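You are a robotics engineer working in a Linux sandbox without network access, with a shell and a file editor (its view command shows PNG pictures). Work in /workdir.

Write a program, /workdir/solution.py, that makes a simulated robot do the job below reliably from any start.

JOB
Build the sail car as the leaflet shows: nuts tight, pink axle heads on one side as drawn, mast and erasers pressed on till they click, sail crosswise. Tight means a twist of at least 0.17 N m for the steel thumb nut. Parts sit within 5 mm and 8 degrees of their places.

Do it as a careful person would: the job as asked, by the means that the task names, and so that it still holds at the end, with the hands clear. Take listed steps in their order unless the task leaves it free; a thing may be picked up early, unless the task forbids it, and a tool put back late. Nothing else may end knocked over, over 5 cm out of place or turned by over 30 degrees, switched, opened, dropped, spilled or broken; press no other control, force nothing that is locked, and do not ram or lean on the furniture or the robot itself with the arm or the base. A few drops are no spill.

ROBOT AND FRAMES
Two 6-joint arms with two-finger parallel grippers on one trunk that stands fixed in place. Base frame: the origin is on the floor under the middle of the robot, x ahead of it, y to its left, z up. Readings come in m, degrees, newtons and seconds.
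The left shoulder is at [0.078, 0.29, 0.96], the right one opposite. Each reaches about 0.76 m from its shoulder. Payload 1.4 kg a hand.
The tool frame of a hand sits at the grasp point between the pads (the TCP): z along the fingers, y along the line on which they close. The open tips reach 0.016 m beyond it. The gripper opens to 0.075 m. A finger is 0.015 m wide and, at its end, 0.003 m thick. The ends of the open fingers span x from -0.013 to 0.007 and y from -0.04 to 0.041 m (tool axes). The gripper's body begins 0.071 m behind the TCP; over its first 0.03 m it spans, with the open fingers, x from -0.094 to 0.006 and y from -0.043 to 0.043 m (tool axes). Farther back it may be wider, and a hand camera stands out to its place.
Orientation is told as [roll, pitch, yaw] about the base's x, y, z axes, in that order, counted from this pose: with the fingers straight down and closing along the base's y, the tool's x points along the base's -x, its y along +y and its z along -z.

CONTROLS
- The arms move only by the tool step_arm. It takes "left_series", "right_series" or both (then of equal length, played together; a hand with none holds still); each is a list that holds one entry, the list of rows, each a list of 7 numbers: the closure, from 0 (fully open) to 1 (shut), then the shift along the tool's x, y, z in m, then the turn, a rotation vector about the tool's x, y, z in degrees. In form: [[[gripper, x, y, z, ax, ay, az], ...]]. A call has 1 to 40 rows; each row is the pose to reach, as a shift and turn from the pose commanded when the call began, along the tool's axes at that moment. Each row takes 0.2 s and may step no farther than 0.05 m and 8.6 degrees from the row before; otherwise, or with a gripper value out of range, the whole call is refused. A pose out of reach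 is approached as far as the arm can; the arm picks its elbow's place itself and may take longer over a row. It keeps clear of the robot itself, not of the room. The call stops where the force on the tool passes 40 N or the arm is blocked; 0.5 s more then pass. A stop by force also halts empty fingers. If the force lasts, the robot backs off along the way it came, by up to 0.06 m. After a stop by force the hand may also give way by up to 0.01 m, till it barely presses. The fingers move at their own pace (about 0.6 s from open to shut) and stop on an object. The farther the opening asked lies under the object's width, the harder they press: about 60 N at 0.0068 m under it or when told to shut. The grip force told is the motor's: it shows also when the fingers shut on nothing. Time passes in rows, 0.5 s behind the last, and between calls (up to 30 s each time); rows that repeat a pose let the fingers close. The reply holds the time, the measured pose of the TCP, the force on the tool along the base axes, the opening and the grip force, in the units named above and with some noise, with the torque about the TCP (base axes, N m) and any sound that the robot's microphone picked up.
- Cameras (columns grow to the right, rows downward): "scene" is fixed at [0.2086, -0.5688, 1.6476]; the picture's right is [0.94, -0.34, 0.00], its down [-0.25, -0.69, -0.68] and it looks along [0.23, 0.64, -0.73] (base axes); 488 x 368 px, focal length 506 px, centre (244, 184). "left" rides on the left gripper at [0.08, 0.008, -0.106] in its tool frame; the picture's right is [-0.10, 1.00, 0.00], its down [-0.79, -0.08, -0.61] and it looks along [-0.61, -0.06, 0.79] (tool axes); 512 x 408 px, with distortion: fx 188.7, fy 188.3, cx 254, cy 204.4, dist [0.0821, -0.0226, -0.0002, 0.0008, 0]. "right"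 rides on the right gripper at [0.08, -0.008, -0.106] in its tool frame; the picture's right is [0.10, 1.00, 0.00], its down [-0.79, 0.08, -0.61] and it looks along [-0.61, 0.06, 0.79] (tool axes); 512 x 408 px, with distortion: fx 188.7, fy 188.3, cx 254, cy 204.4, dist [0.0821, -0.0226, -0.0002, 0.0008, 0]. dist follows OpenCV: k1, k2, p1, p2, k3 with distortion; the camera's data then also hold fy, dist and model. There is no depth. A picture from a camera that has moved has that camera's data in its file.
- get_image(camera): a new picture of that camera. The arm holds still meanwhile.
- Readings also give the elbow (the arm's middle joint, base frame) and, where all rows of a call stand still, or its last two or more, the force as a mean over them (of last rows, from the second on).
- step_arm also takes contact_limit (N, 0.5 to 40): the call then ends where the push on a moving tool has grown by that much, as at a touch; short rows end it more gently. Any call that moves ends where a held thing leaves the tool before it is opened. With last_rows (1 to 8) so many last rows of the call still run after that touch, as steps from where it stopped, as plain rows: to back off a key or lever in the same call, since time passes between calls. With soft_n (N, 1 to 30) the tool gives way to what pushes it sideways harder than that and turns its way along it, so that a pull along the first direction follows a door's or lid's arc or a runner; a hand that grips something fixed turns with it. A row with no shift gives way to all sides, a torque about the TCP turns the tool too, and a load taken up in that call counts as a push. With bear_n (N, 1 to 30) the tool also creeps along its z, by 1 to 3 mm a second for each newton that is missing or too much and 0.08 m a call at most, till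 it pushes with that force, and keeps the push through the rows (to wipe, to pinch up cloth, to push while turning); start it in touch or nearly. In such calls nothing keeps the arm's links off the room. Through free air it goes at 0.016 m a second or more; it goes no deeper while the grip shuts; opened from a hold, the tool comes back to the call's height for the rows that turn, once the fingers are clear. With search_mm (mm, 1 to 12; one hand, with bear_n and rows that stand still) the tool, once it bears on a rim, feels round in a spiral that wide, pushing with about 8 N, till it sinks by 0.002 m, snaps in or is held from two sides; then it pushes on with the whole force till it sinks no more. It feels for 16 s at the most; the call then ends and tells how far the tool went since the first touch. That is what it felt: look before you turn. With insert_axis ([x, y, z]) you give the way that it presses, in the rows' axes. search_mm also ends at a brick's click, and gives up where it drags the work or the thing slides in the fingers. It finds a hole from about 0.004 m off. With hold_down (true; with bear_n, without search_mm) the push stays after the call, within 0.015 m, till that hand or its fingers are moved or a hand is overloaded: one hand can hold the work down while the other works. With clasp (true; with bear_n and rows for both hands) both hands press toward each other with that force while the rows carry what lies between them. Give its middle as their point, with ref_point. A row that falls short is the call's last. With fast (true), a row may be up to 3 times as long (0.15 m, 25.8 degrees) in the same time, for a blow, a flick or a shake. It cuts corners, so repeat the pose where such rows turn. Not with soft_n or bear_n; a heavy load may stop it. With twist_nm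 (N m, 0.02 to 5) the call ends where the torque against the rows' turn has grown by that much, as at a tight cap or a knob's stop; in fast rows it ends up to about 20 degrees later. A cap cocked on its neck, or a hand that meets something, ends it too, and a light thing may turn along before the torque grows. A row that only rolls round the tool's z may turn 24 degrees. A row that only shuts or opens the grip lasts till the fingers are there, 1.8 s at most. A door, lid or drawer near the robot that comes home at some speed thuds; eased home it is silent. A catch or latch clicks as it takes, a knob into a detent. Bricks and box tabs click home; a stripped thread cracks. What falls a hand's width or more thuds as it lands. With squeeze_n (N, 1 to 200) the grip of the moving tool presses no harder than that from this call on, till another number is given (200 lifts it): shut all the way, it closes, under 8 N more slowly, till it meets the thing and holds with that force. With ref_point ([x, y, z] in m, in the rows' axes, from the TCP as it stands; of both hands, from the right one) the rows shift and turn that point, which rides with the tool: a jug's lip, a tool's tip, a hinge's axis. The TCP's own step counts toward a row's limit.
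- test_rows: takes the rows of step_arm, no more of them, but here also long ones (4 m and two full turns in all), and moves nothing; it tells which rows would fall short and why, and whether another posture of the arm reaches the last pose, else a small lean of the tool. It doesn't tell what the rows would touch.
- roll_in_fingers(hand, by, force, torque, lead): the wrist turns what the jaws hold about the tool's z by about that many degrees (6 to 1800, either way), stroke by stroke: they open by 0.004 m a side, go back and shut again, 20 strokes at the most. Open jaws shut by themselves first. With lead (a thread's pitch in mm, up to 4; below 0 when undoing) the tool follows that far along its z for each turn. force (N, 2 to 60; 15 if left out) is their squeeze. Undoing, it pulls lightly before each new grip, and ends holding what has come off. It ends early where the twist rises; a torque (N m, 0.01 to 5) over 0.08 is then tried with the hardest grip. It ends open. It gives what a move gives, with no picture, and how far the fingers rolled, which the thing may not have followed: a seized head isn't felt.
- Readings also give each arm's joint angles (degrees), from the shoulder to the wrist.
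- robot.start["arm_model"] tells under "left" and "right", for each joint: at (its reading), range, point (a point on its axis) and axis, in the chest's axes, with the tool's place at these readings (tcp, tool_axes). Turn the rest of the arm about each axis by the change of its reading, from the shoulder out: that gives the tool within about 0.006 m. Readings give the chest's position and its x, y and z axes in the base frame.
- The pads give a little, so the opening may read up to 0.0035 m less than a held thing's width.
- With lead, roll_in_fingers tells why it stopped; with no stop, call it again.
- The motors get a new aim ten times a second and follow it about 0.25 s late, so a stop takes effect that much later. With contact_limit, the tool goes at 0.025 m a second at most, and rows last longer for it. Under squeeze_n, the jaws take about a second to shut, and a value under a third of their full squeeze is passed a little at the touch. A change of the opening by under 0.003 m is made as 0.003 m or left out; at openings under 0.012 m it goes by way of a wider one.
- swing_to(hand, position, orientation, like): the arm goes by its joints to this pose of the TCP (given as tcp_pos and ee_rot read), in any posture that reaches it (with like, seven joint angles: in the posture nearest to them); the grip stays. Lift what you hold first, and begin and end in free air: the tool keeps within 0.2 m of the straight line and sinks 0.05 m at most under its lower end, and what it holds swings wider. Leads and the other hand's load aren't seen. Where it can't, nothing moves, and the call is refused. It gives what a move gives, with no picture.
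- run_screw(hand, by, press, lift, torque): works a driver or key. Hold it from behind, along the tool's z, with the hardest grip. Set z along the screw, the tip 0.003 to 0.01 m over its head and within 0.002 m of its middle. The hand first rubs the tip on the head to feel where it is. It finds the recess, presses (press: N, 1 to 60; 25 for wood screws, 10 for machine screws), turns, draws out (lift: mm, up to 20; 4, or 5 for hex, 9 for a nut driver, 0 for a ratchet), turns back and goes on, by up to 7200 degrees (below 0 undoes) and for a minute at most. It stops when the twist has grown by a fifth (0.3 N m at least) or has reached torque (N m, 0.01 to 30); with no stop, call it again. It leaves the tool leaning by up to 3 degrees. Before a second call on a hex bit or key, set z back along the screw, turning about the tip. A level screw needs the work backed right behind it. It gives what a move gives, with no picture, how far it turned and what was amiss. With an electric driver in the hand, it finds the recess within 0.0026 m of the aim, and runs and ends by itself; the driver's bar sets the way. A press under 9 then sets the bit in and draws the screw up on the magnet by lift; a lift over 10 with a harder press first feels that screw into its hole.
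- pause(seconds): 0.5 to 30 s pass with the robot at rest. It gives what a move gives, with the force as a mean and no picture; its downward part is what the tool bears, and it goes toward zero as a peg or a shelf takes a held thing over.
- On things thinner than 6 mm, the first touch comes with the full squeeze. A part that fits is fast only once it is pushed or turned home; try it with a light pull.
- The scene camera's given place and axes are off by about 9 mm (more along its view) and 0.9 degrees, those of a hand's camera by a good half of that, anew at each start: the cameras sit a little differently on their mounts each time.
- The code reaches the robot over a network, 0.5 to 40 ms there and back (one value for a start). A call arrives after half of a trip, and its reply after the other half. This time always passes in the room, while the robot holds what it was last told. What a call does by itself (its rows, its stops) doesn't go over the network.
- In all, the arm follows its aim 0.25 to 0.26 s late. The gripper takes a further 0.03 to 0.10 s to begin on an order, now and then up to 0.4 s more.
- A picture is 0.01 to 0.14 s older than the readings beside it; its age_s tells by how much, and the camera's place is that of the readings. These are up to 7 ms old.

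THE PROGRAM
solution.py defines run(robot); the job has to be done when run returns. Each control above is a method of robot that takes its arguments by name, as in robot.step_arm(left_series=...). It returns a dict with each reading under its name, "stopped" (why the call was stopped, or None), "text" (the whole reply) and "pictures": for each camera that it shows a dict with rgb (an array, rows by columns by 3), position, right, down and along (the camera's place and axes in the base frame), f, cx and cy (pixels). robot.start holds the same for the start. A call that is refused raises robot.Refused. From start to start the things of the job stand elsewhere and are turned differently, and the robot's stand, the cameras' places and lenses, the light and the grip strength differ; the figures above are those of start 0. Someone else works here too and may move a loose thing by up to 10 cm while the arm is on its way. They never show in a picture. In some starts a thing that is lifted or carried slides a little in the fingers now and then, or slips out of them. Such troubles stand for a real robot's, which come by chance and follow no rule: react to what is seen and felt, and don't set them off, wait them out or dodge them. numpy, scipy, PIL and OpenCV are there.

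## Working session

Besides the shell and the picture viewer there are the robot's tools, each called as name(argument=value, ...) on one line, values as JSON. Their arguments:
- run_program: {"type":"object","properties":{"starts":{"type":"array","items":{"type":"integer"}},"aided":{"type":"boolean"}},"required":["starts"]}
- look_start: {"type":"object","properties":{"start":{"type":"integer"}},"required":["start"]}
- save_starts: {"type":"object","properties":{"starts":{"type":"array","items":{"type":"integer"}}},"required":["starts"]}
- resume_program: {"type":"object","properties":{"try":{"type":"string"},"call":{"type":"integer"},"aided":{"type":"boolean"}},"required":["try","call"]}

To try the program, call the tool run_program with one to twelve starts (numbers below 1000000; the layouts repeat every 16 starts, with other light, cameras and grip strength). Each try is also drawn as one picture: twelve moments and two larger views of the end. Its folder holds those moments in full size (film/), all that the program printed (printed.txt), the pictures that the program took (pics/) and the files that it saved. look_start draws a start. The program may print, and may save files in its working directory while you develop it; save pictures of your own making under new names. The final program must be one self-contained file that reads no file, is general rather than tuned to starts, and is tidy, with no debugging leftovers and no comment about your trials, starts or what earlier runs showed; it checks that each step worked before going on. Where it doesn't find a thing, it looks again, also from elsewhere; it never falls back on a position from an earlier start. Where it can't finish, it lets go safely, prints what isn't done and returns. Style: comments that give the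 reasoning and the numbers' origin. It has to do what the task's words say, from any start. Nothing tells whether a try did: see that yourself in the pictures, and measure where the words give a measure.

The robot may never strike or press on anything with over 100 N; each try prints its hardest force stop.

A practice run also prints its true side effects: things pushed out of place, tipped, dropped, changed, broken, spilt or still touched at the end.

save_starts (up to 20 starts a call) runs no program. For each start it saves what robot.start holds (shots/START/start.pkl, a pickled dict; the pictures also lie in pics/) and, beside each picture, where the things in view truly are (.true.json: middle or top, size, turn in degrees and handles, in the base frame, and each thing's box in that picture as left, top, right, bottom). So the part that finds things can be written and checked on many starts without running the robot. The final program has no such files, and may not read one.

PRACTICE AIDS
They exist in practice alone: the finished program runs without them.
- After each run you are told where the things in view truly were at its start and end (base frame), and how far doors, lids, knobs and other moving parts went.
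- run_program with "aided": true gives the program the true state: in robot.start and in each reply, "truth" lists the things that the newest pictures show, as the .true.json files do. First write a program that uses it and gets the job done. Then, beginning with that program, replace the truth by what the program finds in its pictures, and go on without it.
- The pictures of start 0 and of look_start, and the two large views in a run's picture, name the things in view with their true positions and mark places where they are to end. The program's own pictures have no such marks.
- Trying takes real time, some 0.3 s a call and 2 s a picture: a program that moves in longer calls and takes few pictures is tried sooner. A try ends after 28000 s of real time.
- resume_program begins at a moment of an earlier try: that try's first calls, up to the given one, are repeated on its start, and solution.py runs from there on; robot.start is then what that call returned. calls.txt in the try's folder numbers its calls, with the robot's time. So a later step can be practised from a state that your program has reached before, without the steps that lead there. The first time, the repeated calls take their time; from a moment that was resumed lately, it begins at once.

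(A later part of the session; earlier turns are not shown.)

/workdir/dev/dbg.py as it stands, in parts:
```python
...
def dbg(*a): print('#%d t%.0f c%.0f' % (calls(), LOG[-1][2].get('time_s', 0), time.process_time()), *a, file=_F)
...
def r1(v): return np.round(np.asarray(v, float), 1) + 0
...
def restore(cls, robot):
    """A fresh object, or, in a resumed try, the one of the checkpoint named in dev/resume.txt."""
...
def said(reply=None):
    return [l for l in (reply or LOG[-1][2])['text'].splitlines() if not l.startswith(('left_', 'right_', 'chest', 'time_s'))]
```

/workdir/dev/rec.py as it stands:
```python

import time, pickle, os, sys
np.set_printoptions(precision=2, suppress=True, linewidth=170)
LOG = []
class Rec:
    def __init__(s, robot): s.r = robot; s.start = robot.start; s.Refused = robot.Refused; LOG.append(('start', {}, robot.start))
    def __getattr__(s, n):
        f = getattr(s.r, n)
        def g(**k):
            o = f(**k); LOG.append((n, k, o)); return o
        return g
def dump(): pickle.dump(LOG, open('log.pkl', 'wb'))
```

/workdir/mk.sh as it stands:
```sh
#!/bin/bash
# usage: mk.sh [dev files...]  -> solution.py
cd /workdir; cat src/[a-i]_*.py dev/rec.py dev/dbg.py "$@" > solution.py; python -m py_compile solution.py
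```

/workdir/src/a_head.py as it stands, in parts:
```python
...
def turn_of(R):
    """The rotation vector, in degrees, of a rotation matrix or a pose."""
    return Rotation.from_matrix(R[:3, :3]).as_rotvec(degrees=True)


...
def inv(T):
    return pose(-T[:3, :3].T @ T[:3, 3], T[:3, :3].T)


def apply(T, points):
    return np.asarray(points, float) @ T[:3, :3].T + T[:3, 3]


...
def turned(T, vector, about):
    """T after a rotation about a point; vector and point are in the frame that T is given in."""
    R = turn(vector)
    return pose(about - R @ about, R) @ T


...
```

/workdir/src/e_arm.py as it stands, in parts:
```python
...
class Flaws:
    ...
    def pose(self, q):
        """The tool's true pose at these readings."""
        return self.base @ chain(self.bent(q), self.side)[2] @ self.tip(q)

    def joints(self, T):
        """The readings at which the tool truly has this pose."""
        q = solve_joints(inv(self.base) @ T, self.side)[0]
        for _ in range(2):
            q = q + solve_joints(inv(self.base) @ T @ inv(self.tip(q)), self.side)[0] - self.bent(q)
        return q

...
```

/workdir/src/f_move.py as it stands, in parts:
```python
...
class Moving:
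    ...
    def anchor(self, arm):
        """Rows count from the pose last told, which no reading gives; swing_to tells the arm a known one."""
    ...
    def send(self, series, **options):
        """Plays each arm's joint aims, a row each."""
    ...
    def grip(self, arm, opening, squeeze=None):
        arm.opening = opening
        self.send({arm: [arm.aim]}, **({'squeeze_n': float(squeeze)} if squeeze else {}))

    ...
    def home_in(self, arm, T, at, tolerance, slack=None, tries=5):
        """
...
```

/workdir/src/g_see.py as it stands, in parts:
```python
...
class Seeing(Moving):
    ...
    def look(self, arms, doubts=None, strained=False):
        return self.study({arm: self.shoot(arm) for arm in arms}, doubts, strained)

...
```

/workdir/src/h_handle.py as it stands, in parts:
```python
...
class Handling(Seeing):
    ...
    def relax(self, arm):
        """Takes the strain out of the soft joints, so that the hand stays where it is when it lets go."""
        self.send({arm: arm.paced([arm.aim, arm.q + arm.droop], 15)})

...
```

```bash
cd /workdir; cat src/b_vision.py
```

```text
# ---------------------------------------------------------------------------------------------
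# Seeing: things are built of convex solids, and their edges are fitted to a picture's edges.
# ---------------------------------------------------------------------------------------------

STEP = 1.0          # mm between the points laid on a solid's edges
SPACING = 2.5       # px between those of them that are used in a picture
GAMMA = 2.2         # pixel values go with this root of the light
BEYOND = np.array([150.0, 160, 160])    # walls, floor and leaflet are all light and greyish
STEEL = ((170, 180, 190), (100, 110, 120))      # it mirrors the room, so it may as well look dark or white


class Hull:
    """A convex solid with flat faces. paint is its colour on top and at the sides."""

    def __init__(self, corners, paint, seen=True):
        self.corners, self.paint, self.seen = np.array(corners, float), paint, seen
        self.middle = self.corners.mean(0)
        self.reach = np.linalg.norm(self.corners - self.middle, axis=1).max()
        self.hull = ConvexHull(self.corners)
        self.planes = np.unique(self.hull.equations.round(7), axis=0)

    def edges(self):
        """Rows of: point, tangent, the normals of the two faces, running number."""
        rows, hull = [], self.hull
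        for i, face in enumerate(hull.simplices):
            for k, j in enumerate(hull.neighbors[i]):
                n1, n2 = hull.equations[i, :3], hull.equations[j, :3]
                if j > i and n1 @ n2 < 0.99999:
                    a, b = self.corners[np.delete(face, k)]
                    n = max(1, round(np.linalg.norm(b - a) / STEP))
                    points = a + np.outer((np.arange(n) + 0.5) / n, b - a)
                    rows.append(np.c_[points, np.tile(np.r_[unit(b - a), n1, n2], (n, 1)), np.arange(n) - n // 2])
        return np.vstack(rows)

    def outline(self, eye):
        return np.zeros((0, 13))

    def wire(self):
        """Points on the edges, for telling how near other things come."""
        rows = self.edges()
        return np.vstack([self.corners, rows[rows[:, 12] % (4 if self.reach < 100 else 12) == 0, :3]])

    def cast(self, eye, rays):
        """How far each ray goes till it enters the solid, and the normal there."""
        rate = rays @ self.planes[:, :3].T
        rate[np.abs(rate) < 1e-12] = 1e-12
        t = -(self.planes[:, :3] @ eye + self.planes[:, 3]) / rate
        entering = np.where(rate < 0, t, -np.inf)
        face, enter = entering.argmax(1), entering.max(1)
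        hit = (enter > 0) & (enter < np.where(rate > 0, t, np.inf).min(1))
        return np.where(hit, enter, np.inf), self.planes[face, :3]

    def distance(self, points):
        return (points @ self.planes[:, :3].T + self.planes[:, 3]).max(1)


class Round:
    """A cylinder or cone from a to b with the radii r0 and r1."""

    def __init__(self, a, b, r0, r1, paint, seen=True):
        a, b = np.array(a, float), np.array(b, float)
        self.frame, self.length = along(a, b - a), np.linalg.norm(b - a)
        self.r0, self.slope, self.paint, self.seen = r0, (r1 - r0) / self.length, paint, seen
        self.middle, self.reach = (a + b) / 2, np.hypot(self.length / 2, max(r0, r1))

    def _rows(self, around, height, tangent, cap):
        out = np.c_[np.cos(around), np.sin(around), 0 * around]
        side = unit(out - self.slope * Z)
        points = out * (self.r0 + self.slope * height)[:, None] + np.outer(height, Z)
        R = self.frame[:3, :3].T
        other = np.tile(cap * Z, (len(out), 1)) if cap else -side
        return np.c_[apply(self.frame, points), unit(tangent(out)) @ R, side @ R, other @ R,
                     np.arange(len(out)) - len(out) // 2]

    def edges(self):
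        rows = []
        for height, cap in ((0, -1), (self.length, 1)):
            n = max(8, round(2 * np.pi * (self.r0 + self.slope * height) / STEP))
            rows.append(self._rows(np.arange(n) * 2 * np.pi / n, np.full(n, height), lambda o: np.cross(Z, o), cap))
        return np.vstack(rows)

    def outline(self, eye):
        """The two lines where the side turns away from the eye."""
        x, y, z = apply(inv(self.frame), eye)
        cosine = (self.r0 + self.slope * z) / max(np.hypot(x, y), 1e-9)
        n = round(self.length / STEP)
        if abs(cosine) >= 1 or n < 2:
            return np.zeros((0, 13))
        height = (np.arange(n) + 0.5) / n * self.length
        return np.vstack([self._rows(np.full(n, np.arctan2(y, x) + s * np.arccos(cosine)), height,
                                     lambda o: Z + self.slope * o, 0) for s in (-1, 1)])

    def wire(self):
        """Rings of points, for telling how near other things come."""
        around = np.linspace(0, 2 * np.pi, 8 if self.r0 < 9 else 16, endpoint=False)
        heights = np.linspace(0, self.length, 2 + int(self.length / max(8, self.r0)))
        return apply(self.frame, [[(self.r0 + self.slope * h) * np.cos(a), (self.r0 + self.slope * h) * np.sin(a), h]
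                                  for h in heights for a in around])

    def cast(self, eye, rays):
        o, d, k = apply(inv(self.frame), eye), rays @ self.frame[:3, :3], self.slope
        r = self.r0 + k * o[2]
        a = d[:, 0] ** 2 + d[:, 1] ** 2 - (k * d[:, 2]) ** 2
        b = d[:, 0] * o[0] + d[:, 1] * o[1] - k * r * d[:, 2]
        with np.errstate(all='ignore'):
            t = (-b - np.sqrt(b * b - a * (o[0] ** 2 + o[1] ** 2 - r * r))) / a
            height = o[2] + t * d[:, 2]
            t = np.where((t > 0) & (height >= 0) & (height <= self.length), t, np.inf)
            level = np.where(d[:, 2] > 0, 0, self.length)
            tc = (level - o[2]) / d[:, 2]
            cap = (tc > 0) & (tc < t) & (np.hypot(o[0] + tc * d[:, 0], o[1] + tc * d[:, 1]) <= self.r0 + k * level)
        t = np.where(cap, tc, t)
        side = unit(unit((o + d * np.minimum(t, 1e6)[:, None]) * [1, 1, 0]) - k * Z)
        return t, np.where(cap[:, None], -np.sign(d[:, 2:]) * Z, side) @ self.frame[:3, :3].T

    def distance(self, points):
        x, y, z = apply(inv(self.frame), points).T
        return np.maximum(np.hypot(x, y) - self.r0 - self.slope * np.clip(z, 0, self.length),
                          np.maximum(-z, z - self.length))


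def box(x, y, z, paint, seen=True):
    return Hull(list(itertools.product(x, y, z)), paint, seen)


def rod(z0, z1, r0, r1, paint, at=(0, 0), seen=True):
    return Round((*at, z0), (*at, z1), r0, r1, paint, seen)


class Thing:
    """Solids that move as one, and their pose T in the board's frame."""

    def __init__(self, name, solids, T=None):
        self.name, self.solids, self.T = name, solids, np.eye(4) if T is None else T
        self.middles = np.array([s.middle for s in solids])
        self.reaches = np.array([s.reach for s in solids])
        frames = [s.wire() for s in solids]
        self.wire = np.vstack(frames)
        self.lows, self.highs = np.array([f.min(0) for f in frames]), np.array([f.max(0) for f in frames])
        self.low, self.high = self.lows.min(0), self.highs.max(0)
        self.middle, self.reach = (self.low + self.high) / 2, np.linalg.norm(self.high - self.low) / 2
        self._edges = None

    @property
    def p(self):
        return self.T[:3, 3]

    @property
    def axis(self):
        return self.T[:3, 2]

    def at(self, height):
        return self.p + height * self.axis

    def edges(self, eye):
        """The edge points that face the eye, in the thing's own frame, each with its solid's number."""
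        def numbered(rows_of):
            rows = [(rows_of(s), i) for i, s in enumerate(self.solids) if s.seen]
            return np.vstack([np.zeros((0, 14))] + [np.c_[r, np.full(len(r), i)] for r, i in rows])
        if self._edges is None:
            self._edges = numbered(lambda s: s.edges())
        eye, E = apply(inv(self.T), eye), self._edges
        sight = eye - E[:, :3]
        facing = ((sight * E[:, 6:9]).sum(1) > 0) | ((sight * E[:, 9:12]).sum(1) > 0)
        return np.vstack([E[facing], numbered(lambda s: s.outline(eye))])

    @property
    def centre(self):
        return apply(self.T, self.middle)

    def distance(self, points, within):
        """The least distance of the points from the thing (below 0 inside it), capped at `within`."""
        points = (points - self.p) @ self.T[:3, :3]
        points = points[((points > self.low - within) & (points < self.high + within)).all(1)]
        if not len(points):
            return within
        near = ((self.lows < points.max(0) + within) & (self.highs > points.min(0) - within)).all(1)
        return min([within] + [self.solids[i].distance(points).min() for i in np.flatnonzero(near)])


def clearance(these, those, within):
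    """The least gap between two groups of things, capped at `within`. Convex solids can only meet with an edge."""
    centres, reaches = np.array([b.centre for b in those]).reshape(-1, 3), np.array([b.reach for b in those])
    gap = within
    for a in these:
        wire = apply(a.T, a.wire)
        for i in np.flatnonzero(np.linalg.norm(centres - a.centre, axis=1) < reaches + a.reach + within):
            b = those[i]
            gap = min(gap, b.distance(wire, within), a.distance(apply(b.T, b.wire), within))
            if gap < -3:
                return gap
    return gap


def render(things, eye, rays, skip=None):
    """For each unit ray: the distance to the first solid, its colour, and the thing's number."""
    far, colour, owner = np.full(len(rays), np.inf), np.tile(BEYOND, (len(rays), 1)), np.full(len(rays), -1)
    for n, thing in enumerate(things):
        o, d = apply(inv(thing.T), eye), rays @ thing.T[:3, :3]
        to = thing.middles - o
        square = (to * to).sum(1) - thing.reaches ** 2
        near = (to @ d.T) > np.where(square > 0, np.sqrt(np.abs(square)), -np.inf)[:, None]
        if skip is not None:
            own = np.flatnonzero(skip[0] == n)
            near[skip[1][own], own] = False
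        for k in np.flatnonzero(near.any(1)):
            i = np.flatnonzero(near[k])
            t, normal = thing.solids[k].cast(o, d[i])
            first = t < far[i]
            i = i[first]
            top, side = np.array(thing.solids[k].paint, float)
            up = np.clip(normal[first] @ thing.T[2, :3], -0.4, 1)
            far[i], colour[i], owner[i] = t[first], side * (top / side) ** up[:, None], n
    return far, colour, owner


def tone(rgb):
    """Logarithmic colours: their differences hardly depend on the light or the colour cast."""
    return np.log(rgb + 18.0)


def weigh(step):
    """Shadows change brightness, not hue: so brightness counts less in a colour step."""
    return step - 0.55 * step.mean(-1, keepdims=True)


class View:
    """A picture and the pose T of its camera (x right, y down, z along the view)."""

    def __init__(self, picture):
        self.rgb = np.asarray(picture['rgb'], np.float32)[..., :3]
        self.size = np.array(self.rgb.shape[1::-1])
        self.f = np.array([picture['f'], picture.get('fy', picture['f'])], float)
        self.centre = np.array([picture['cx'], picture['cy']]) - 0.5     # pixel (0, 0) spans 0 to 1
        self.lens = np.r_[picture.get('dist', np.zeros(5)), np.zeros(5)][:5]
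        u, _, v = np.linalg.svd(np.c_[picture['right'], picture['down'], picture['along']])
        self.T = pose(1000 * np.asarray(picture['position']), u @ v)
        self.light = cv2.GaussianBlur((self.rgb / 255) ** GAMMA, (0, 0), 0.7)
        self.known_slopes = {}

    def slopes(self, blur):
        """Each pixel's colour steps to the right and downward, in the picture blurred by so many px."""
        if blur not in self.known_slopes:
            tones = weigh(tone(cv2.GaussianBlur(self.rgb, (0, 0), blur)))
            self.known_slopes[blur] = np.dstack(np.gradient(tones, axis=(1, 0))).reshape(-1, 6) * np.float32(2.5 * blur)
        return self.known_slopes[blur]

    def pixels(self, points):
        """Pixels of points given in the camera's frame; far outside the picture if they aren't in view."""
        xy = points[..., :2] / np.maximum(points[..., 2:], 1e-6)
        r2 = (xy * xy).sum(-1)
        outside, r2 = r2 > 3.2, np.minimum(r2, 3.2)
        k1, k2, p1, p2, k3 = self.lens
        x, y = xy[..., 0], xy[..., 1]
        gain = 1 + r2 * (k1 + r2 * (k2 + r2 * k3))
        xy = np.stack([x * gain + 2 * p1 * x * y + p2 * (r2 + 2 * x * x),
                       y * gain + 2 * p2 * x * y + p1 * (r2 + 2 * y * y)], -1)
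        return np.where(outside[..., None], -1e4, xy * self.f + self.centre)

    def project(self, points):
        return self.pixels(apply(inv(self.T), points))

    def rays(self, pixels):
        K = np.array([[self.f[0], 0, self.centre[0]], [0, self.f[1], self.centre[1]], [0, 0, 1]])
        xy = cv2.undistortPoints(np.asarray(pixels, float).reshape(-1, 1, 2), K, self.lens)[:, 0]
        return unit(np.c_[xy, np.ones(len(xy))]) @ self.T[:3, :3].T

    def inside(self, pixels, margin=3):
        return np.all((pixels >= margin) & (pixels <= self.size - 1 - margin), axis=-1)

    def sample(self, pixels, image=None):
        """The light (or another image) at a table (rows by columns by 2) of pixels."""
        return cv2.remap(self.light if image is None else image, pixels.astype(np.float32), None,
                         cv2.INTER_CUBIC, borderMode=cv2.BORDER_REPLICATE)


def edges_of(view, things, wanted, spacing=SPACING):
    """The edges of `wanted` that the view should show, with all `things` in the way or behind them."""
    eye, rows = view.T[:3, 3], [np.zeros((0, 9))]
    for n, thing in enumerate(things):
        if thing in wanted:
            E = thing.edges(eye)
            points, tangents = apply(thing.T, E[:, :3]), E[:, 3:6] @ thing.T[:3, :3].T
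            px = view.project(points)
            run = view.project(points + 0.1 * STEP * tangents) - px
            stride = np.maximum(1, np.round(0.1 * spacing / np.maximum(np.linalg.norm(run, axis=1), 1e-3)))
            keep = view.inside(px) & (E[:, 12] % stride == 0) & (stride < 4 * spacing)
            rows.append(np.c_[points, px, unit(run[:, ::-1] * [1, -1]), np.full(len(E), n), E[:, 13]][keep])
    rows = np.vstack(rows)
    if len(rows):
        sight = rows[:, :3] - eye
        far = render(things, eye, unit(sight), rows[:, 7:].T.astype(int))[0]
        rows = rows[far > np.linalg.norm(sight, axis=1) - 0.3]
    step, plain = np.zeros((0, 3)), np.zeros(0)
    if len(rows):
        across = rows[:, None, 3:5] + np.array([-2.4, -0.5, 0.5, 2.4])[:, None] * rows[:, None, 5:7]
        steps = weigh(np.diff(tone(render(things, eye, view.rays(across))[1]).reshape(-1, 4, 3), axis=1))
        step, sizes = steps[:, 1], np.linalg.norm(steps, axis=2)
        # An edge with another one close beside it is blurred into it and so counts less.
        plain = 1 / (1 + (3 * (sizes[:, 0] + sizes[:, 2]) / np.maximum(sizes[:, 1], 1e-3)) ** 2)
    shiny = np.array([things[n].solids[k].paint is STEEL for n, k in rows[:, 7:].astype(int)], bool)
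    keep = np.linalg.norm(step, axis=1) > 0.12
    step[shiny] = 0
    rows = rows[keep]
    return Edges(view, rows[:, :3], rows[:, 5:7], step[keep], plain[keep], rows[:, 7].astype(int))


class Edges:
    """Points on edges, with the edge's normal in the picture and the colour step along it (0: any step)."""

    def __init__(self, view, points, normal, step, plain, source=None):
        self.view, self.points, self.normal, self.step, self.plain = view, points, normal, step, plain
        self.source, self.shiny = source, ~step.any(1)
        self.size = np.where(self.shiny, 0.5, np.linalg.norm(step, axis=1))

    def __len__(self):
        return len(self.points)

    def every(self, n):
        return Edges(self.view, self.points[::n], self.normal[::n], self.step[::n], self.plain[::n], self.source[::n])

    def search(self, px, reach):
        """Looks across each edge within `reach` px: the best place, and how well it fits (0 to 1)."""
        s = np.arange(-reach - 1.5, reach + 1.51, 0.5)
        line = px[:, None] + s[:, None] * self.normal[:, None]
        side = (self.normal[:, ::-1] * [1, -1])[:, None]
        colours = np.maximum(sum(self.view.sample(line + k * side) for k in (-1, 0, 1)) / 3, 0)
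        tones = tone(255 * colours ** (1 / GAMMA))
        step = weigh(tones[:, 4:] - tones[:, :-4])
        strength = np.linalg.norm(step, axis=2)
        match = np.where(self.shiny[:, None], strength, (step * unit(self.step)[:, None]).sum(2))
        likeness = np.clip(match / np.maximum(strength, 1e-6), 0, 1)
        fit = np.clip(match / (0.3 * self.size[:, None] + 0.03), 0, 1) * likeness ** 2
        i = np.arange(len(px))
        peaks = (match[:, 1:-1] >= match[:, :-2]) & (match[:, 1:-1] > match[:, 2:])
        best = (peaks * fit[:, 1:-1] * np.exp(-0.5 * (s[3:-3] / reach) ** 2) * (2 + np.tanh(match[:, 1:-1]))).argmax(1) + 1
        # The lens blurs light, not tones: so the place of a step in brightness is taken from the light.
        # A step in hue is better taken from the tones, where the shading of round things hardly shifts it.
        light = colours[:, 4:] - colours[:, :-4]
        light = (light * unit(light[i, best])[:, None]).sum(2)
        hue = step - step.mean(2, keepdims=True)
        hued = np.sqrt(3) * self.step.std(1) > np.maximum(0.93 * self.size, 0.3)
        slope = np.where(hued[:, None], (hue * unit(hue[i, best])[:, None]).sum(2), light)
        top = best
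        for _ in range(3):
            top = np.clip(top + np.stack([slope[i, top + k] for k in (-1, 0, 1)]).argmax(0) - 1, 1, slope.shape[1] - 2)
        a, b, c = slope[i, top - 1], slope[i, top], slope[i, top + 1]
        fine = 0.5 * (a - c) / np.minimum(a - 2 * b + c, -1e-9)
        good = peaks[i, best - 1] & (np.abs(fine) <= 0.6) & self.view.inside(px)
        return px + (s[top + 2] + 0.5 * np.clip(fine, -1, 1))[:, None] * self.normal, fit[i, best] * good

    def agreement(self, px, blur):
        """For many guesses of the points' pixels (guesses by points by 2): how well the picture agrees."""
        slopes, normal, scores = self.view.slopes(blur), self.normal[self.shiny], []
        wanted = ((self.normal[:, :, None] * unit(self.step)[:, None]).reshape(-1, 6)).astype(np.float32)
        for part in np.array_split(px, max(1, px.size // 400000)):
            at = np.clip(np.rint(part).astype(int), 0, self.view.size - 1)
            found = slopes[at[..., 1] * self.view.size[0] + at[..., 0]]
            match, steel = np.einsum('gpk,pk->gp', found, wanted), found[:, self.shiny]
            match[:, self.shiny] = np.linalg.norm(steel[..., :3] * normal[:, :1] + steel[..., 3:] * normal[:, 1:], axis=2)
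            likeness = np.clip(match / (np.sqrt(np.einsum('gpk,gpk->gp', found, found)) + 1e-6), 0, 1)
            fit = np.clip(match / (0.5 * self.size + 0.05), 0, 1) * likeness ** (2 + 4 * self.shiny)
            scores.append((fit * self.view.inside(part, 0)).mean(1))
        return np.concatenate(scores)


def settle(pixels_of, sets, information, reaches, start=None):
    """
    Fits a few numbers to edges. pixels_of(numbers) gives the pixels of each set's points; `information`
    (an inverse covariance) holds the numbers near 0. Returns them, their covariance, and for each point
    whether its edge was found where the fit puts it.
    """
    n = len(information)
    x = np.zeros(n) if start is None else np.array(start, float)
    normal, plain = np.vstack([e.normal for e in sets]), np.concatenate([e.plain for e in sets])
    for reach in reaches:
        px = pixels_of(x)
        found, fit = (np.concatenate(a) for a in zip(*[e.search(p, reach) for e, p in zip(sets, px)]))
        px = np.vstack(px)
        J = np.stack([((np.vstack(pixels_of(x + 0.01 * d)) - px) * normal).sum(1) / 0.01 for d in np.eye(n)], 1)
        fit = fit * (np.abs(J).max(1) < 1e3)
        gap, dx = ((found - px) * normal).sum(1), np.zeros(n)
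        for scale in np.geomspace(reach / 1.5, max(0.45, reach / 6), 6):
            # Neighbouring points err alike, so each counts as if it were good to 1 px only.
            weight = fit * (0.15 + 0.85 * plain) / (1 + ((gap - J @ dx) / scale) ** 2) ** (1 if reach > 3 else 1.5)
            H = J.T @ (J * weight[:, None]) + information
            dx = np.linalg.solve(H, J.T @ (gap * weight) - information @ x)
        x = x + dx
    return x, np.linalg.inv(H), (fit > 0.3) & (np.abs(gap - J @ dx) < 1.0)


def guess(sets, pixels_of, doubt):
    """
    A rough start for settle: draws many shifts and turns from the covariance `doubt`, keeps those that
    agree best with the pictures, and draws again round them. pixels_of(shifts, rotations) gives the pixels.
    """
    random, middle = np.random.default_rng(0), np.zeros(6)
    for _ in range(4):
        draws = random.multivariate_normal(middle, 1.5 * doubt, 700, method='eigh')
        draws[0] = middle
        pixels = pixels_of(draws[:, :3], Rotation.from_rotvec(draws[:, 3:], degrees=True).as_matrix())
        spread = max(np.median(np.linalg.norm(px[:50] - px[0], axis=2)) for px in pixels)
        if spread < 1.5:
            break
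        blur = 4 if spread > 12 else 2.5 if spread > 5 else 1.5
        best = np.argsort(-sum(len(e) * e.agreement(px, blur) for e, px in zip(sets, pixels)))[:8]
        middle, doubt = draws[best[0]], 0.5 * np.cov(draws[best].T) + 0.06 * doubt
    return middle


class Fit:
    """
    Moves cameras and loose things till the things' edges lie on those in the pictures. `loose` gives for
    each view or thing that may move a frame and the covariance of its shift and turn in that frame.
    `riders` tells which things move along with which view. Only the `wanted` things' edges are used.
    """

    def __init__(self, views, things, wanted, loose, riders):
        self.views, self.things, self.wanted, self.loose, self.riders = views, things, wanted, loose, riders
        self.movers = list(loose)
        self.homes = {m: m.T for m in self.movers + list(riders)}
        self.x = np.zeros(6 * len(loose))
        for mover in self.movers:
            self.roughly(mover)
        information = block_diag(*[np.linalg.inv(doubt) for _, doubt in loose.values()])
        for spacing, reaches in ((5, (5, 3)), (SPACING, (3, 2, 1.5))):
            self.sets = [edges_of(view, things, wanted, spacing) for view in views]
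            self.sets = [e for e in self.sets if len(e)]
            self.doubts, self.hits = np.linalg.inv(information), np.zeros(0, bool)
            if self.sets:
                self.x, self.doubts, self.hits = settle(self.projector(), self.sets, information, reaches, self.x)
            self.move(self.x)

    def block(self, mover):
        return slice(6 * self.movers.index(mover), 6 * self.movers.index(mover) + 6)

    def move(self, x):
        steps = {m: frame @ nudge(x[self.block(m)]) @ inv(frame) for m, (frame, _) in self.loose.items()}
        for m, home in self.homes.items():
            m.T = steps.get(self.riders.get(m), np.eye(4)) @ steps.get(m, np.eye(4)) @ home

    def projector(self):
        groups = [[(thing, e.source == n, apply(inv(thing.T), e.points[e.source == n]))
                   for n, thing in enumerate(self.things) if thing in self.homes and (e.source == n).any()]
                  for e in self.sets]

        def pixels_of(x):
            self.move(x)
            pixels = []
            for edges, group in zip(self.sets, groups):
                points = edges.points.copy()
                for thing, own, local in group:
                    points[own] = apply(thing.T, local)
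                pixels.append(edges.view.project(points))
            return pixels
        return pixels_of

    def roughly(self, mover):
        """Searches for one mover alone, where it may be farther off than settle reaches."""
        frame, doubt = self.loose[mover]
        if np.sqrt(np.trace(doubt[:3, :3])) + 2 * np.sqrt(np.trace(doubt[3:, 3:])) < 4.5:
            return
        camera = mover in self.views
        if camera:
            sets = [edges_of(mover, self.things, [t for t in self.wanted if t not in self.riders], 9)]
        else:
            sets = [edges_of(view, self.things, [mover], 4) for view in self.views]
        sets = [e.every(1 + len(e) // 200) for e in sets if len(e) > 5]
        frame = mover.T @ inv(self.homes[mover]) @ frame

        def pixels_of(shifts, turns):
            local = [apply(inv(frame), e.points) for e in sets]
            moved = [(p - shifts[:, None]) @ turns if camera else p @ turns.swapaxes(1, 2) + shifts[:, None] for p in local]
            return [e.view.project(apply(frame, p)) for e, p in zip(sets, moved)]
        if sets:
            self.x[self.block(mover)] = guess(sets, pixels_of, doubt)
            self.move(self.x)

    def doubt(self, mover):
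        return self.doubts[self.block(mover), self.block(mover)]

    def weights(self, things, view=None):
        numbers = [n for n, thing in enumerate(self.things) if thing in things]
        return np.concatenate([[]] + [e.plain * np.isin(e.source, numbers) * (view in (None, e.view)) for e in self.sets])

    def share(self, things, view=None):
        """Which share of these things' edges was found; a handful of points counts for little."""
        weights = self.weights(things, view)
        return float(weights @ self.hits / (weights.sum() + 3))
```

```bash
cd /workdir; cat runs/011_start15/calls.txt | tail -30; cat runs/011_start15/printed.txt | tail; tail -5 runs/011_start15/dbg.txt; ls start0/pics tmp | head -60
```

```text
80 171.2 s step_arm
81 172.2 s step_arm
82 178.1 s step_arm
83 178.2 s get_image
84 180.1 s step_arm
85 189.7 s step_arm
86 190.6 s step_arm
87 196.8 s step_arm
88 196.8 s get_image
89 198.8 s step_arm
90 208.3 s step_arm
91 209.2 s step_arm
92 215.2 s step_arm
93 215.2 s get_image
94 217.2 s step_arm
95 225.6 s step_arm
96 226.5 s step_arm
97 232.6 s step_arm
98 232.6 s get_image
99 234.3 s step_arm
100 242.7 s step_arm
101 243.6 s step_arm
102 249.6 s step_arm
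103 249.6 s get_image
104 251.5 s step_arm
105 261.1 s step_arm
106 262.0 s step_arm
107 268.0 s step_arm
108 268.0 s get_image
109 269.9 s step_arm
#105 t261 c4 stroke total 2294 nut [-27.3   0.4  47.8] lag [ 0.14 -0.41  0.8  -0.61  0.18 -1.44] [-0.04, -0.05, 0.14] gap 23.9 []
#106 t262 c4   grip left 42 gap 41.9
#107 t268 c4 back [ 0.2 -0.7 -0.7 -0.3  0.1  0.2]
#108 t0 c4 L12 l 0.78 n1517 x[-0.2  0.1  0.   0.   0.   0. ] | nut 0.71 n64 x[-0.1  0.  -0.2  0.   0.   0. ] p[-28.1   0.   47.9] z[0. 0. 1.]
#109 t270 c4   grip left 0 20 gap 23.9
start0/pics:
000_left.json
000_left.png
000_right.json
000_right.png
000_scene.json
000_scene.png

tmp:
P.json
a.jpg
a.png
arm.pkl
b.png
c.png
poses.pkl
s0big.png
sc.jpg
scenes0.png
scenes1.png
sil.pkl
tab.py
wire.pkl
```

View /workdir/runs/011_start15/film.png

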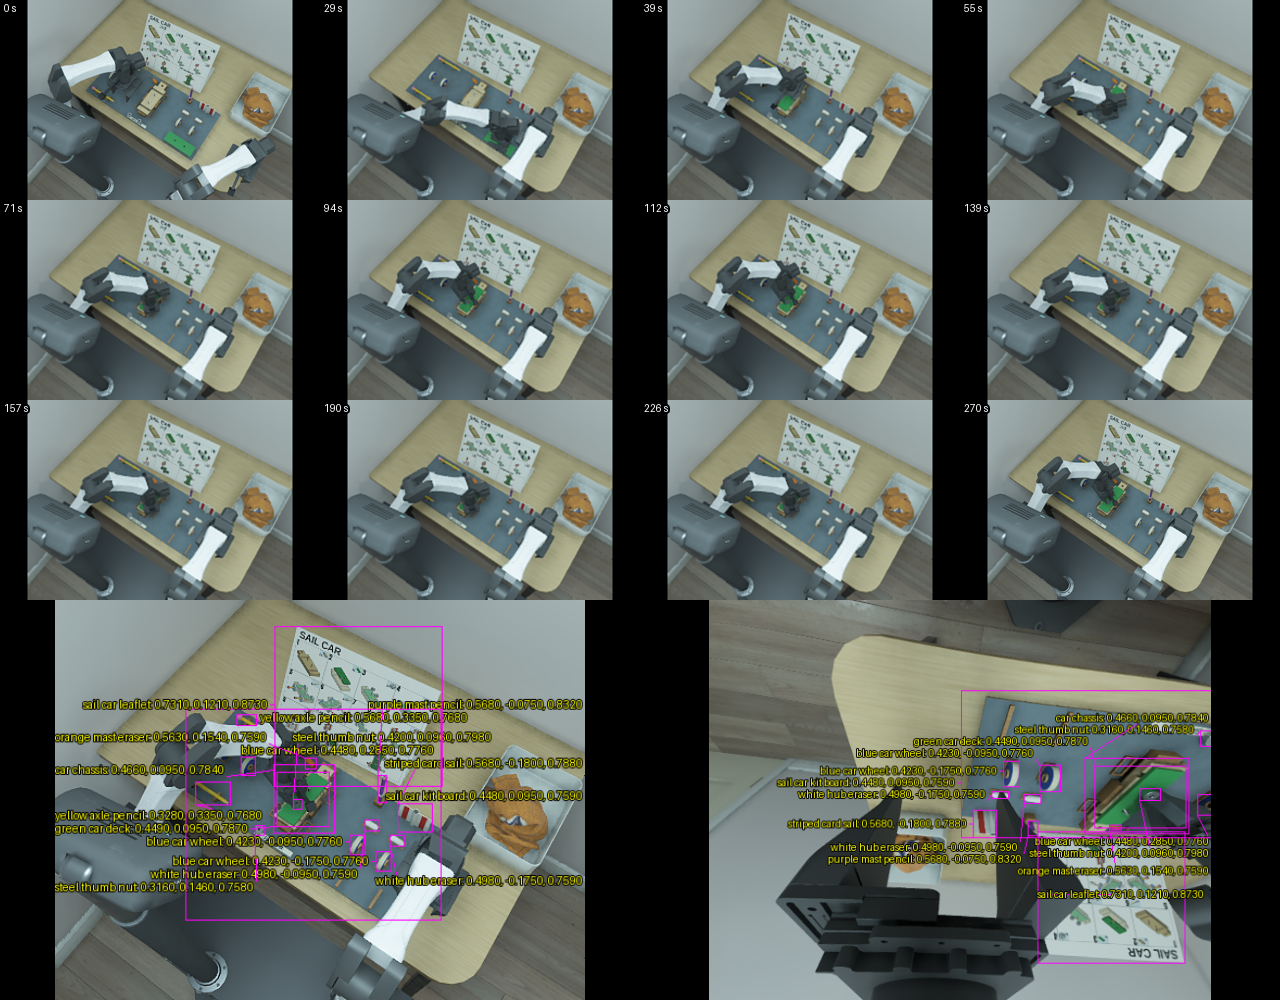

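```bash
cd /workdir
cat > dev/e9.py <<'E'
def run(robot):
    robot = Rec(robot)
    try:
        c, extra = restore(Handling, robot)
        arm = getattr(c, extra['arm']); arm.load = None; arm.opening = 0
        c.anchor(arm)
        stud = np.array([-28, 0, 0.]); T0 = arm.T
        def T(yaw): return turned(T0, -yaw * Z, stud)
        def yaw_of(A): return -turn_of(A @ inv(T0))[2]
        y = 0
        for squeeze, steps in ((20, [1.5] * 6 + [3] * 4 + [6] * 3), (8, [5] * 4), (40, [5] * 5), (60, [5] * 6)):
            c.grip(arm, 0, squeeze)
            y = yaw_of(arm.T)
            for s in steps:
                y += s
                try: c.send({arm: [arm.flaws.joints(T(y)) + arm.droop]})
                except Trouble as t: dbg('stop', t); c.anchor(arm)
                r = LOG[-1][2]
                dbg('sq', squeeze, 'told %.1f at %.1f' % (y, yaw_of(arm.T)), 'lag', np.round(arm.aim - arm.q, 2), r['left_ft_torque'], r['left_grasp_force'], 'gap %.1f' % arm.gap, said()[1:])
            c.relax(arm)
            c.grip(arm, 36)
    finally:
        dump()
E
./mk.sh dev/e9.py; echo runs/010_start15/cp_nuthover.pkl > dev/resume.txt
```

```text
(no output)
```

resume_program(try="011_start15", call=109)

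```text
start 15: the program ran to its end; ended at 306 s after 42 calls; force stops 0; side effects: none; picture: runs/012_start15/film.png
truly, at the start (base frame, m): yellow axle pencil middle [0.328, 0.335, 0.768], turned -12.0 degrees; blue car wheel middle [0.448, 0.285, 0.776], turned 0.0 degrees; blue car wheel middle [0.423, -0.095, 0.776], turned 0.0 degrees; yellow axle pencil middle [0.568, 0.335, 0.768], turned -12.0 degrees; blue car wheel middle [0.448, 0.365, 0.776], turned 0.0 degrees; blue car wheel middle [0.423, -0.175, 0.776], turned 0.0 degrees; green car deck middle [0.333, -0.16, 0.763], turned 0.0 degrees; striped card sail middle [0.568, -0.18, 0.788], turned -90.0 degrees; white hub eraser middle [0.498, -0.095, 0.759], turned 90.0 degrees; white hub eraser middle [0.498, -0.175, 0.759], turned 90.0 degrees; steel thumb nut middle [0.316, 0.146, 0.758], turned -75.0 degrees; steel thumb nut middle [0.317, 0.081, 0.758], turned -175.0 degrees; purple mast pencil middle [0.568, -0.075, 0.832], turned -90.0 degrees; orange mast eraser middle [0.563, 0.154, 0.759], turned 73.0 degrees; car chassis middle [0.465, 0.095, 0.784], turned -90.0 degrees; sail car kit board middle [0.448, 0.095, 0.759], turned -90.0 degrees
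truly, at the end (base frame, m): yellow axle pencil middle [0.328, 0.335, 0.768], turned -13.0 degrees; blue car wheel middle [0.448, 0.285, 0.776], turned 0.0 degrees; blue car wheel middle [0.423, -0.095, 0.776], turned 0.0 degrees; yellow axle pencil middle [0.568, 0.335, 0.768], turned -13.0 degrees; blue car wheel middle [0.423, -0.175, 0.776], turned 0.0 degrees; green car deck middle [0.448, 0.094, 0.787], turned 90.0 degrees; striped card sail middle [0.568, -0.18, 0.788], turned -90.0 degrees; white hub eraser middle [0.498, -0.095, 0.759], turned 90.0 degrees; white hub eraser middle [0.498, -0.175, 0.759], turned 90.0 degrees; steel thumb nut middle [0.316, 0.146, 0.758], turned -75.0 degrees; steel thumb nut middle [0.42, 0.095, 0.798], turned 178.0 degrees; purple mast pencil middle [0.568, -0.075, 0.832], turned -90.0 degrees; orange mast eraser middle [0.563, 0.154, 0.759], turned 73.0 degrees; car chassis middle [0.465, 0.095, 0.784], turned -90.0 degrees; sail car kit board middle [0.448, 0.095, 0.759], turned -90.0 degrees; sail car leaflet middle [0.731, 0.121, 0.873], turned -86.0 degrees
resume: joints differ [ -7.36  -9.1   20.99 -11.93  -1.6   92.97]
```

```bash
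cd /workdir; cat runs/012_start15/dbg.txt
```

```text
#46 t272 c1   grip left 0 20 gap 23.9
#47 t272 c1 sq 20 told 1.5 at 0.9 lag [-0.06  0.08 -0.3   0.16 -0.   -0.61] [-0.01, 0.11, 0.04] 18.1 gap 23.9 []
#48 t273 c1 sq 20 told 3.0 at 2.3 lag [-0.06  0.1  -0.31  0.17 -0.06 -0.71] [0.0, 0.11, 0.09] 17.5 gap 23.9 []
#49 t274 c1 sq 20 told 4.5 at 3.9 lag [-0.01  0.23 -0.52  0.36 -0.01 -0.57] [-0.03, 0.12, 0.06] 17.7 gap 23.9 []
#50 t274 c1 sq 20 told 6.0 at 5.6 lag [-0.05  0.27 -0.6   0.52 -0.05 -0.41] [0.02, 0.02, 0.04] 16.6 gap 23.8 []
#51 t275 c1 sq 20 told 7.5 at 7.1 lag [-0.12  0.41 -0.73  0.64 -0.1  -0.48] [0.04, 0.13, 0.04] 16.4 gap 23.8 []
#52 t276 c1 sq 20 told 9.0 at 8.5 lag [-0.1   0.14 -0.35  0.15 -0.08 -0.55] [-0.08, 0.03, 0.03] 15.4 gap 23.6 []
#53 t277 c1 sq 20 told 12.0 at 11.0 lag [-0.02  0.33 -0.72  0.48 -0.09 -0.98] [0.05, 0.12, 0.1] 15.8 gap 23.6 []
#54 t277 c1 sq 20 told 15.0 at 13.5 lag [ 0.03  0.31 -0.74  0.36 -0.05 -1.42] [0.03, 0.03, 0.16] 16.8 gap 23.6 []
#55 t278 c1 sq 20 told 18.0 at 16.6 lag [ 0.05  0.3  -0.67  0.37 -0.05 -1.3 ] [0.13, 0.09, 0.17] 17.1 gap 23.8 []
#56 t279 c1 sq 20 told 21.0 at 19.6 lag [ 0.13  0.25 -0.6   0.31 -0.09 -1.22] [0.1, 0.04, 0.16] 18.0 gap 23.9 []
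#57 t280 c1 sq 20 told 27.0 at 25.7 lag [ 0.26  0.2  -0.62  0.53  0.13 -0.99] [0.13, 0.08, 0.11] 18.4 gap 24.1 []
#58 t280 c1 sq 20 told 33.0 at 31.9 lag [ 0.35  0.37 -0.67  0.72  0.24 -0.7 ] [0.11, 0.06, 0.15] 17.9 gap 23.9 []
#59 t281 c1 sq 20 told 39.0 at 38.4 lag [ 0.2   0.34 -0.69  0.68 -0.1  -0.34] [0.02, 0.01, 0.08] 16.1 gap 23.6 []
#61 t283 c1   grip left 36 gap 35.5
#62 t285 c1   grip left 0 8 gap 23.9
#63 t286 c1 sq 8 told 43.4 at 42.4 lag [ 0.2   0.07 -0.2   0.15  0.01 -0.75] [-0.03, 0.04, 0.11] 9.6 gap 23.8 []
#64 t287 c1 sq 8 told 48.4 at 47.2 lag [ 0.22  0.04 -0.09  0.05 -0.06 -0.92] [0.06, -0.03, 0.1] 10.2 gap 23.8 []
#65 t288 c1 sq 8 told 53.4 at 52.1 lag [ 0.32  0.03 -0.06  0.22 -0.19 -0.92] [0.12, 0.01, 0.16] 10.7 gap 23.9 []
#66 t289 c1 sq 8 told 58.4 at 57.1 lag [ 0.36  0.13 -0.16  0.65 -0.07 -0.88] [0.05, 0.04, 0.09] 8.5 gap 23.9 []
#68 t291 c1   grip left 36 gap 36.0
#69 t292 c1   grip left 0 40 gap 23.8
#70 t293 c1 sq 40 told 61.5 at 60.5 lag [ 0.25  0.12 -0.19  0.71 -0.31 -0.8 ] [0.07, 0.04, 0.12] 35.6 gap 23.2 []
#71 t294 c1 sq 40 told 66.5 at 65.4 lag [ 0.26 -0.    0.08  0.61 -0.34 -0.89] [0.06, -0.1, 0.21] 34.4 gap 23.0 []
#72 t294 c1 sq 40 told 71.5 at 69.9 lag [ 0.26  0.26 -0.32  1.22 -0.47 -1.38] [0.0, 0.05, 0.18] 34.1 gap 22.9 []
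#73 t295 c1 sq 40 told 76.5 at 76.4 lag [ 0.41  0.18 -0.11  2.48 -0.37  0.29] [-0.05, -0.12, 0.08] 2.4 gap 16.6 []
#74 t296 c1 stop stopped in row 1 (left hand): the held thing left the tool; the commanded pose is now the measured one
#75 t296 c1 sq 40 told 81.5 at 76.2 lag [ 0.03 -0.01 -0.18  0.06 -0.06  0.02] [0.01, -0.02, 0.01] 0.1 gap 0.5 []
#77 t298 c1   grip left 36 gap 35.6
#78 t299 c1   grip left 0 60 gap 0.0
#79 t300 c1 sq 60 told 81.1 at 80.5 lag [ 0.49  0.24  0.12  2.77 -0.44 -0.09] [-0.08, -0.09, 0.04] 39.1 gap 0.0 []
#80 t301 c1 sq 60 told 86.1 at 85.5 lag [ 0.4   0.3   0.07  2.86 -0.79 -0.19] [-0.04, -0.06, 0.05] 38.6 gap 0.0 []
#81 t301 c1 sq 60 told 91.1 at 90.5 lag [ 0.51  0.16  0.39  2.77 -0.39 -0.09] [0.02, 0.02, 0.01] 38.9 gap 0.0 []
#82 t302 c1 sq 60 told 96.1 at 95.7 lag [ 0.54  0.12  0.5   2.65 -0.27  0.14] [0.07, -0.02, 0.08] 39.0 gap 0.0 []
#83 t303 c1 sq 60 told 101.1 at 100.8 lag [ 0.32  0.03  0.47  2.72 -0.68  0.01] [-0.05, 0.04, 0.0] 38.9 gap 0.0 []
#84 t304 c1 sq 60 told 106.1 at 106.0 lag [ 0.29  0.03  0.61  2.6  -0.68  0.17] [-0.03, -0.06, 0.05] 38.1 gap 0.0 []
#86 t306 c1   grip left 36 gap 36.0
```

```bash
cd /workdir; cat > dev/e9.py <<'E'
def nut_truth(robot, cam):
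    r = robot.get_image(camera=cam)
    return [(np.round(1000 * np.array(t['centre']) - [448, 95, 751], 2), {k: v for k, v in t.items() if k not in ('name', 'centre', 'box', 'size')}) for t in r.get('truth', []) if 'nut' in t['name'] and t['centre'][2] > 0.78]
def run(robot):
    robot = Rec(robot)
    try:
        c, extra = restore(Handling, robot)
        arm = getattr(c, extra['arm']); arm.load = None; arm.opening = 0
        c.anchor(arm)
        dbg(nut_truth(robot, 'left'))
        stud = np.array([-28, 0, 47.])
        dbg('nut in tool', r1(apply(inv(arm.T), stud)), r1(arm.T[:3, 2] * 57.3))
        c.grip(arm, 36)
        c.look([arm])
        dbg('nut in tool', r1(apply(inv(arm.T), stud)), r1(arm.T[:3, 2] * 57.3))
        T0 = arm.T @ pose(apply(inv(arm.T), stud) - [-1.5, 0, 10.5])
        def T(yaw): return turned(T0, -yaw * Z, stud)
        def yaw_of(A): return -turn_of(A @ inv(T0))[2]
        y = 0
        for squeeze, steps in ((200, [1.5] * 12), (200, [1.5] * 8)):
            c.home_in(arm, T(y), 10 * Z, 0.7)
            c.grip(arm, 0, squeeze)
            y = yaw_of(arm.T); aim0 = arm.aim - arm.flaws.joints(T(y))
            dbg(nut_truth(robot, 'left'), r1(apply(inv(arm.T), stud)))
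            for s in steps:
                y += s
                try: c.send({arm: [arm.flaws.joints(T(y)) + aim0]})
                except Trouble as t: dbg('stop', t); c.anchor(arm)
                r = LOG[-1][2]
                dbg('told %.1f at %.1f' % (y, yaw_of(arm.T)), 'lag', np.round(arm.aim - arm.q, 2), r['left_ft_torque'][2], r['left_grasp_force'], 'gap %.1f' % arm.gap, said()[1:], r1(apply(inv(arm.T), stud)), [t[1].get('turn') or t[1] for t in nut_truth(robot, 'left')])
            c.relax(arm)
            c.grip(arm, 36)
            dbg(nut_truth(robot, 'left'))
    finally:
        dump()
E
./mk.sh dev/e9.py; head -c 700 shots/0/pics/000_left.true.json
```

```text
{"time_s": 0.0, "things": [{"name": "yellow axle pencil", "centre": [0.378, 0.335, 0.768], "size": [0.017, 0.017, 0.16], "yaw": -13.0, "tilt": 90, "foot_top_z": [0.76, 0.776], "box": [324, 146, 432, 165]}, {"name": "blue car wheel", "centre": [0.498, 0.285, 0.776], "size": [0.051, 0.051, 0.022], "yaw": 0.0, "tilt": 90, "foot_top_z": [0.751, 0.802], "box": [330, 205, 343, 217]}, {"name": "blue car wheel", "centre": [0.473, -0.095, 0.776], "size": [0.051, 0.051, 0.022], "yaw": 0.0, "tilt": 90, "foot_top_z": [0.751, 0.802], "box": [145, 210, 166, 234]}, {"name": "yellow axle pencil", "centre": [0.618, 0.335, 0.768], "size": [0.017, 0.017, 0.16], "yaw": -13.0, "tilt": 90, "foot_top_z": [0.76, 0.
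```

resume_program(try="011_start15", call=109, aided=true)

```text
start 15: the program ran to its end; ended at 298 s after 61 calls; force stops 0; side effects: none; picture: runs/013_start15/film.png
truly, at the start (base frame, m): yellow axle pencil middle [0.328, 0.335, 0.768], turned -12.0 degrees; blue car wheel middle [0.448, 0.285, 0.776], turned 0.0 degrees; blue car wheel middle [0.423, -0.095, 0.776], turned 0.0 degrees; yellow axle pencil middle [0.568, 0.335, 0.768], turned -12.0 degrees; blue car wheel middle [0.448, 0.365, 0.776], turned 0.0 degrees; blue car wheel middle [0.423, -0.175, 0.776], turned 0.0 degrees; green car deck middle [0.333, -0.16, 0.763], turned 0.0 degrees; striped card sail middle [0.568, -0.18, 0.788], turned -90.0 degrees; white hub eraser middle [0.498, -0.095, 0.759], turned 90.0 degrees; white hub eraser middle [0.498, -0.175, 0.759], turned 90.0 degrees; steel thumb nut middle [0.316, 0.146, 0.758], turned -75.0 degrees; steel thumb nut middle [0.317, 0.081, 0.758], turned -175.0 degrees; purple mast pencil middle [0.568, -0.075, 0.832], turned -90.0 degrees; orange mast eraser middle [0.563, 0.154, 0.759], turned 73.0 degrees; car chassis middle [0.465, 0.095, 0.784], turned -90.0 degrees; sail car kit board middle [0.448, 0.095, 0.759], turned -90.0 degrees
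truly, at the end (base frame, m): yellow axle pencil middle [0.328, 0.335, 0.768], turned -13.0 degrees; blue car wheel middle [0.448, 0.285, 0.776], turned 0.0 degrees; blue car wheel middle [0.423, -0.095, 0.776], turned 0.0 degrees; yellow axle pencil middle [0.568, 0.335, 0.768], turned -13.0 degrees; blue car wheel middle [0.448, 0.365, 0.776], turned 0.0 degrees; blue car wheel middle [0.423, -0.175, 0.776], turned 0.0 degrees; green car deck middle [0.449, 0.095, 0.787], turned 89.0 degrees; striped card sail middle [0.568, -0.18, 0.788], turned -90.0 degrees; white hub eraser middle [0.498, -0.095, 0.759], turned 90.0 degrees; white hub eraser middle [0.498, -0.175, 0.759], turned 90.0 degrees; steel thumb nut middle [0.316, 0.146, 0.758], turned -75.0 degrees; steel thumb nut middle [0.42, 0.096, 0.798], turned 168.0 degrees; purple mast pencil middle [0.568, -0.075, 0.832], turned -90.0 degrees; orange mast eraser middle [0.563, 0.154, 0.759], turned 73.0 degrees; car chassis middle [0.466, 0.095, 0.784], turned -91.0 degrees; sail car kit board middle [0.448, 0.095, 0.759], turned -90.0 degrees
resume: joints differ [ -7.36  -9.1   20.99 -11.93  -1.6   92.97]
```

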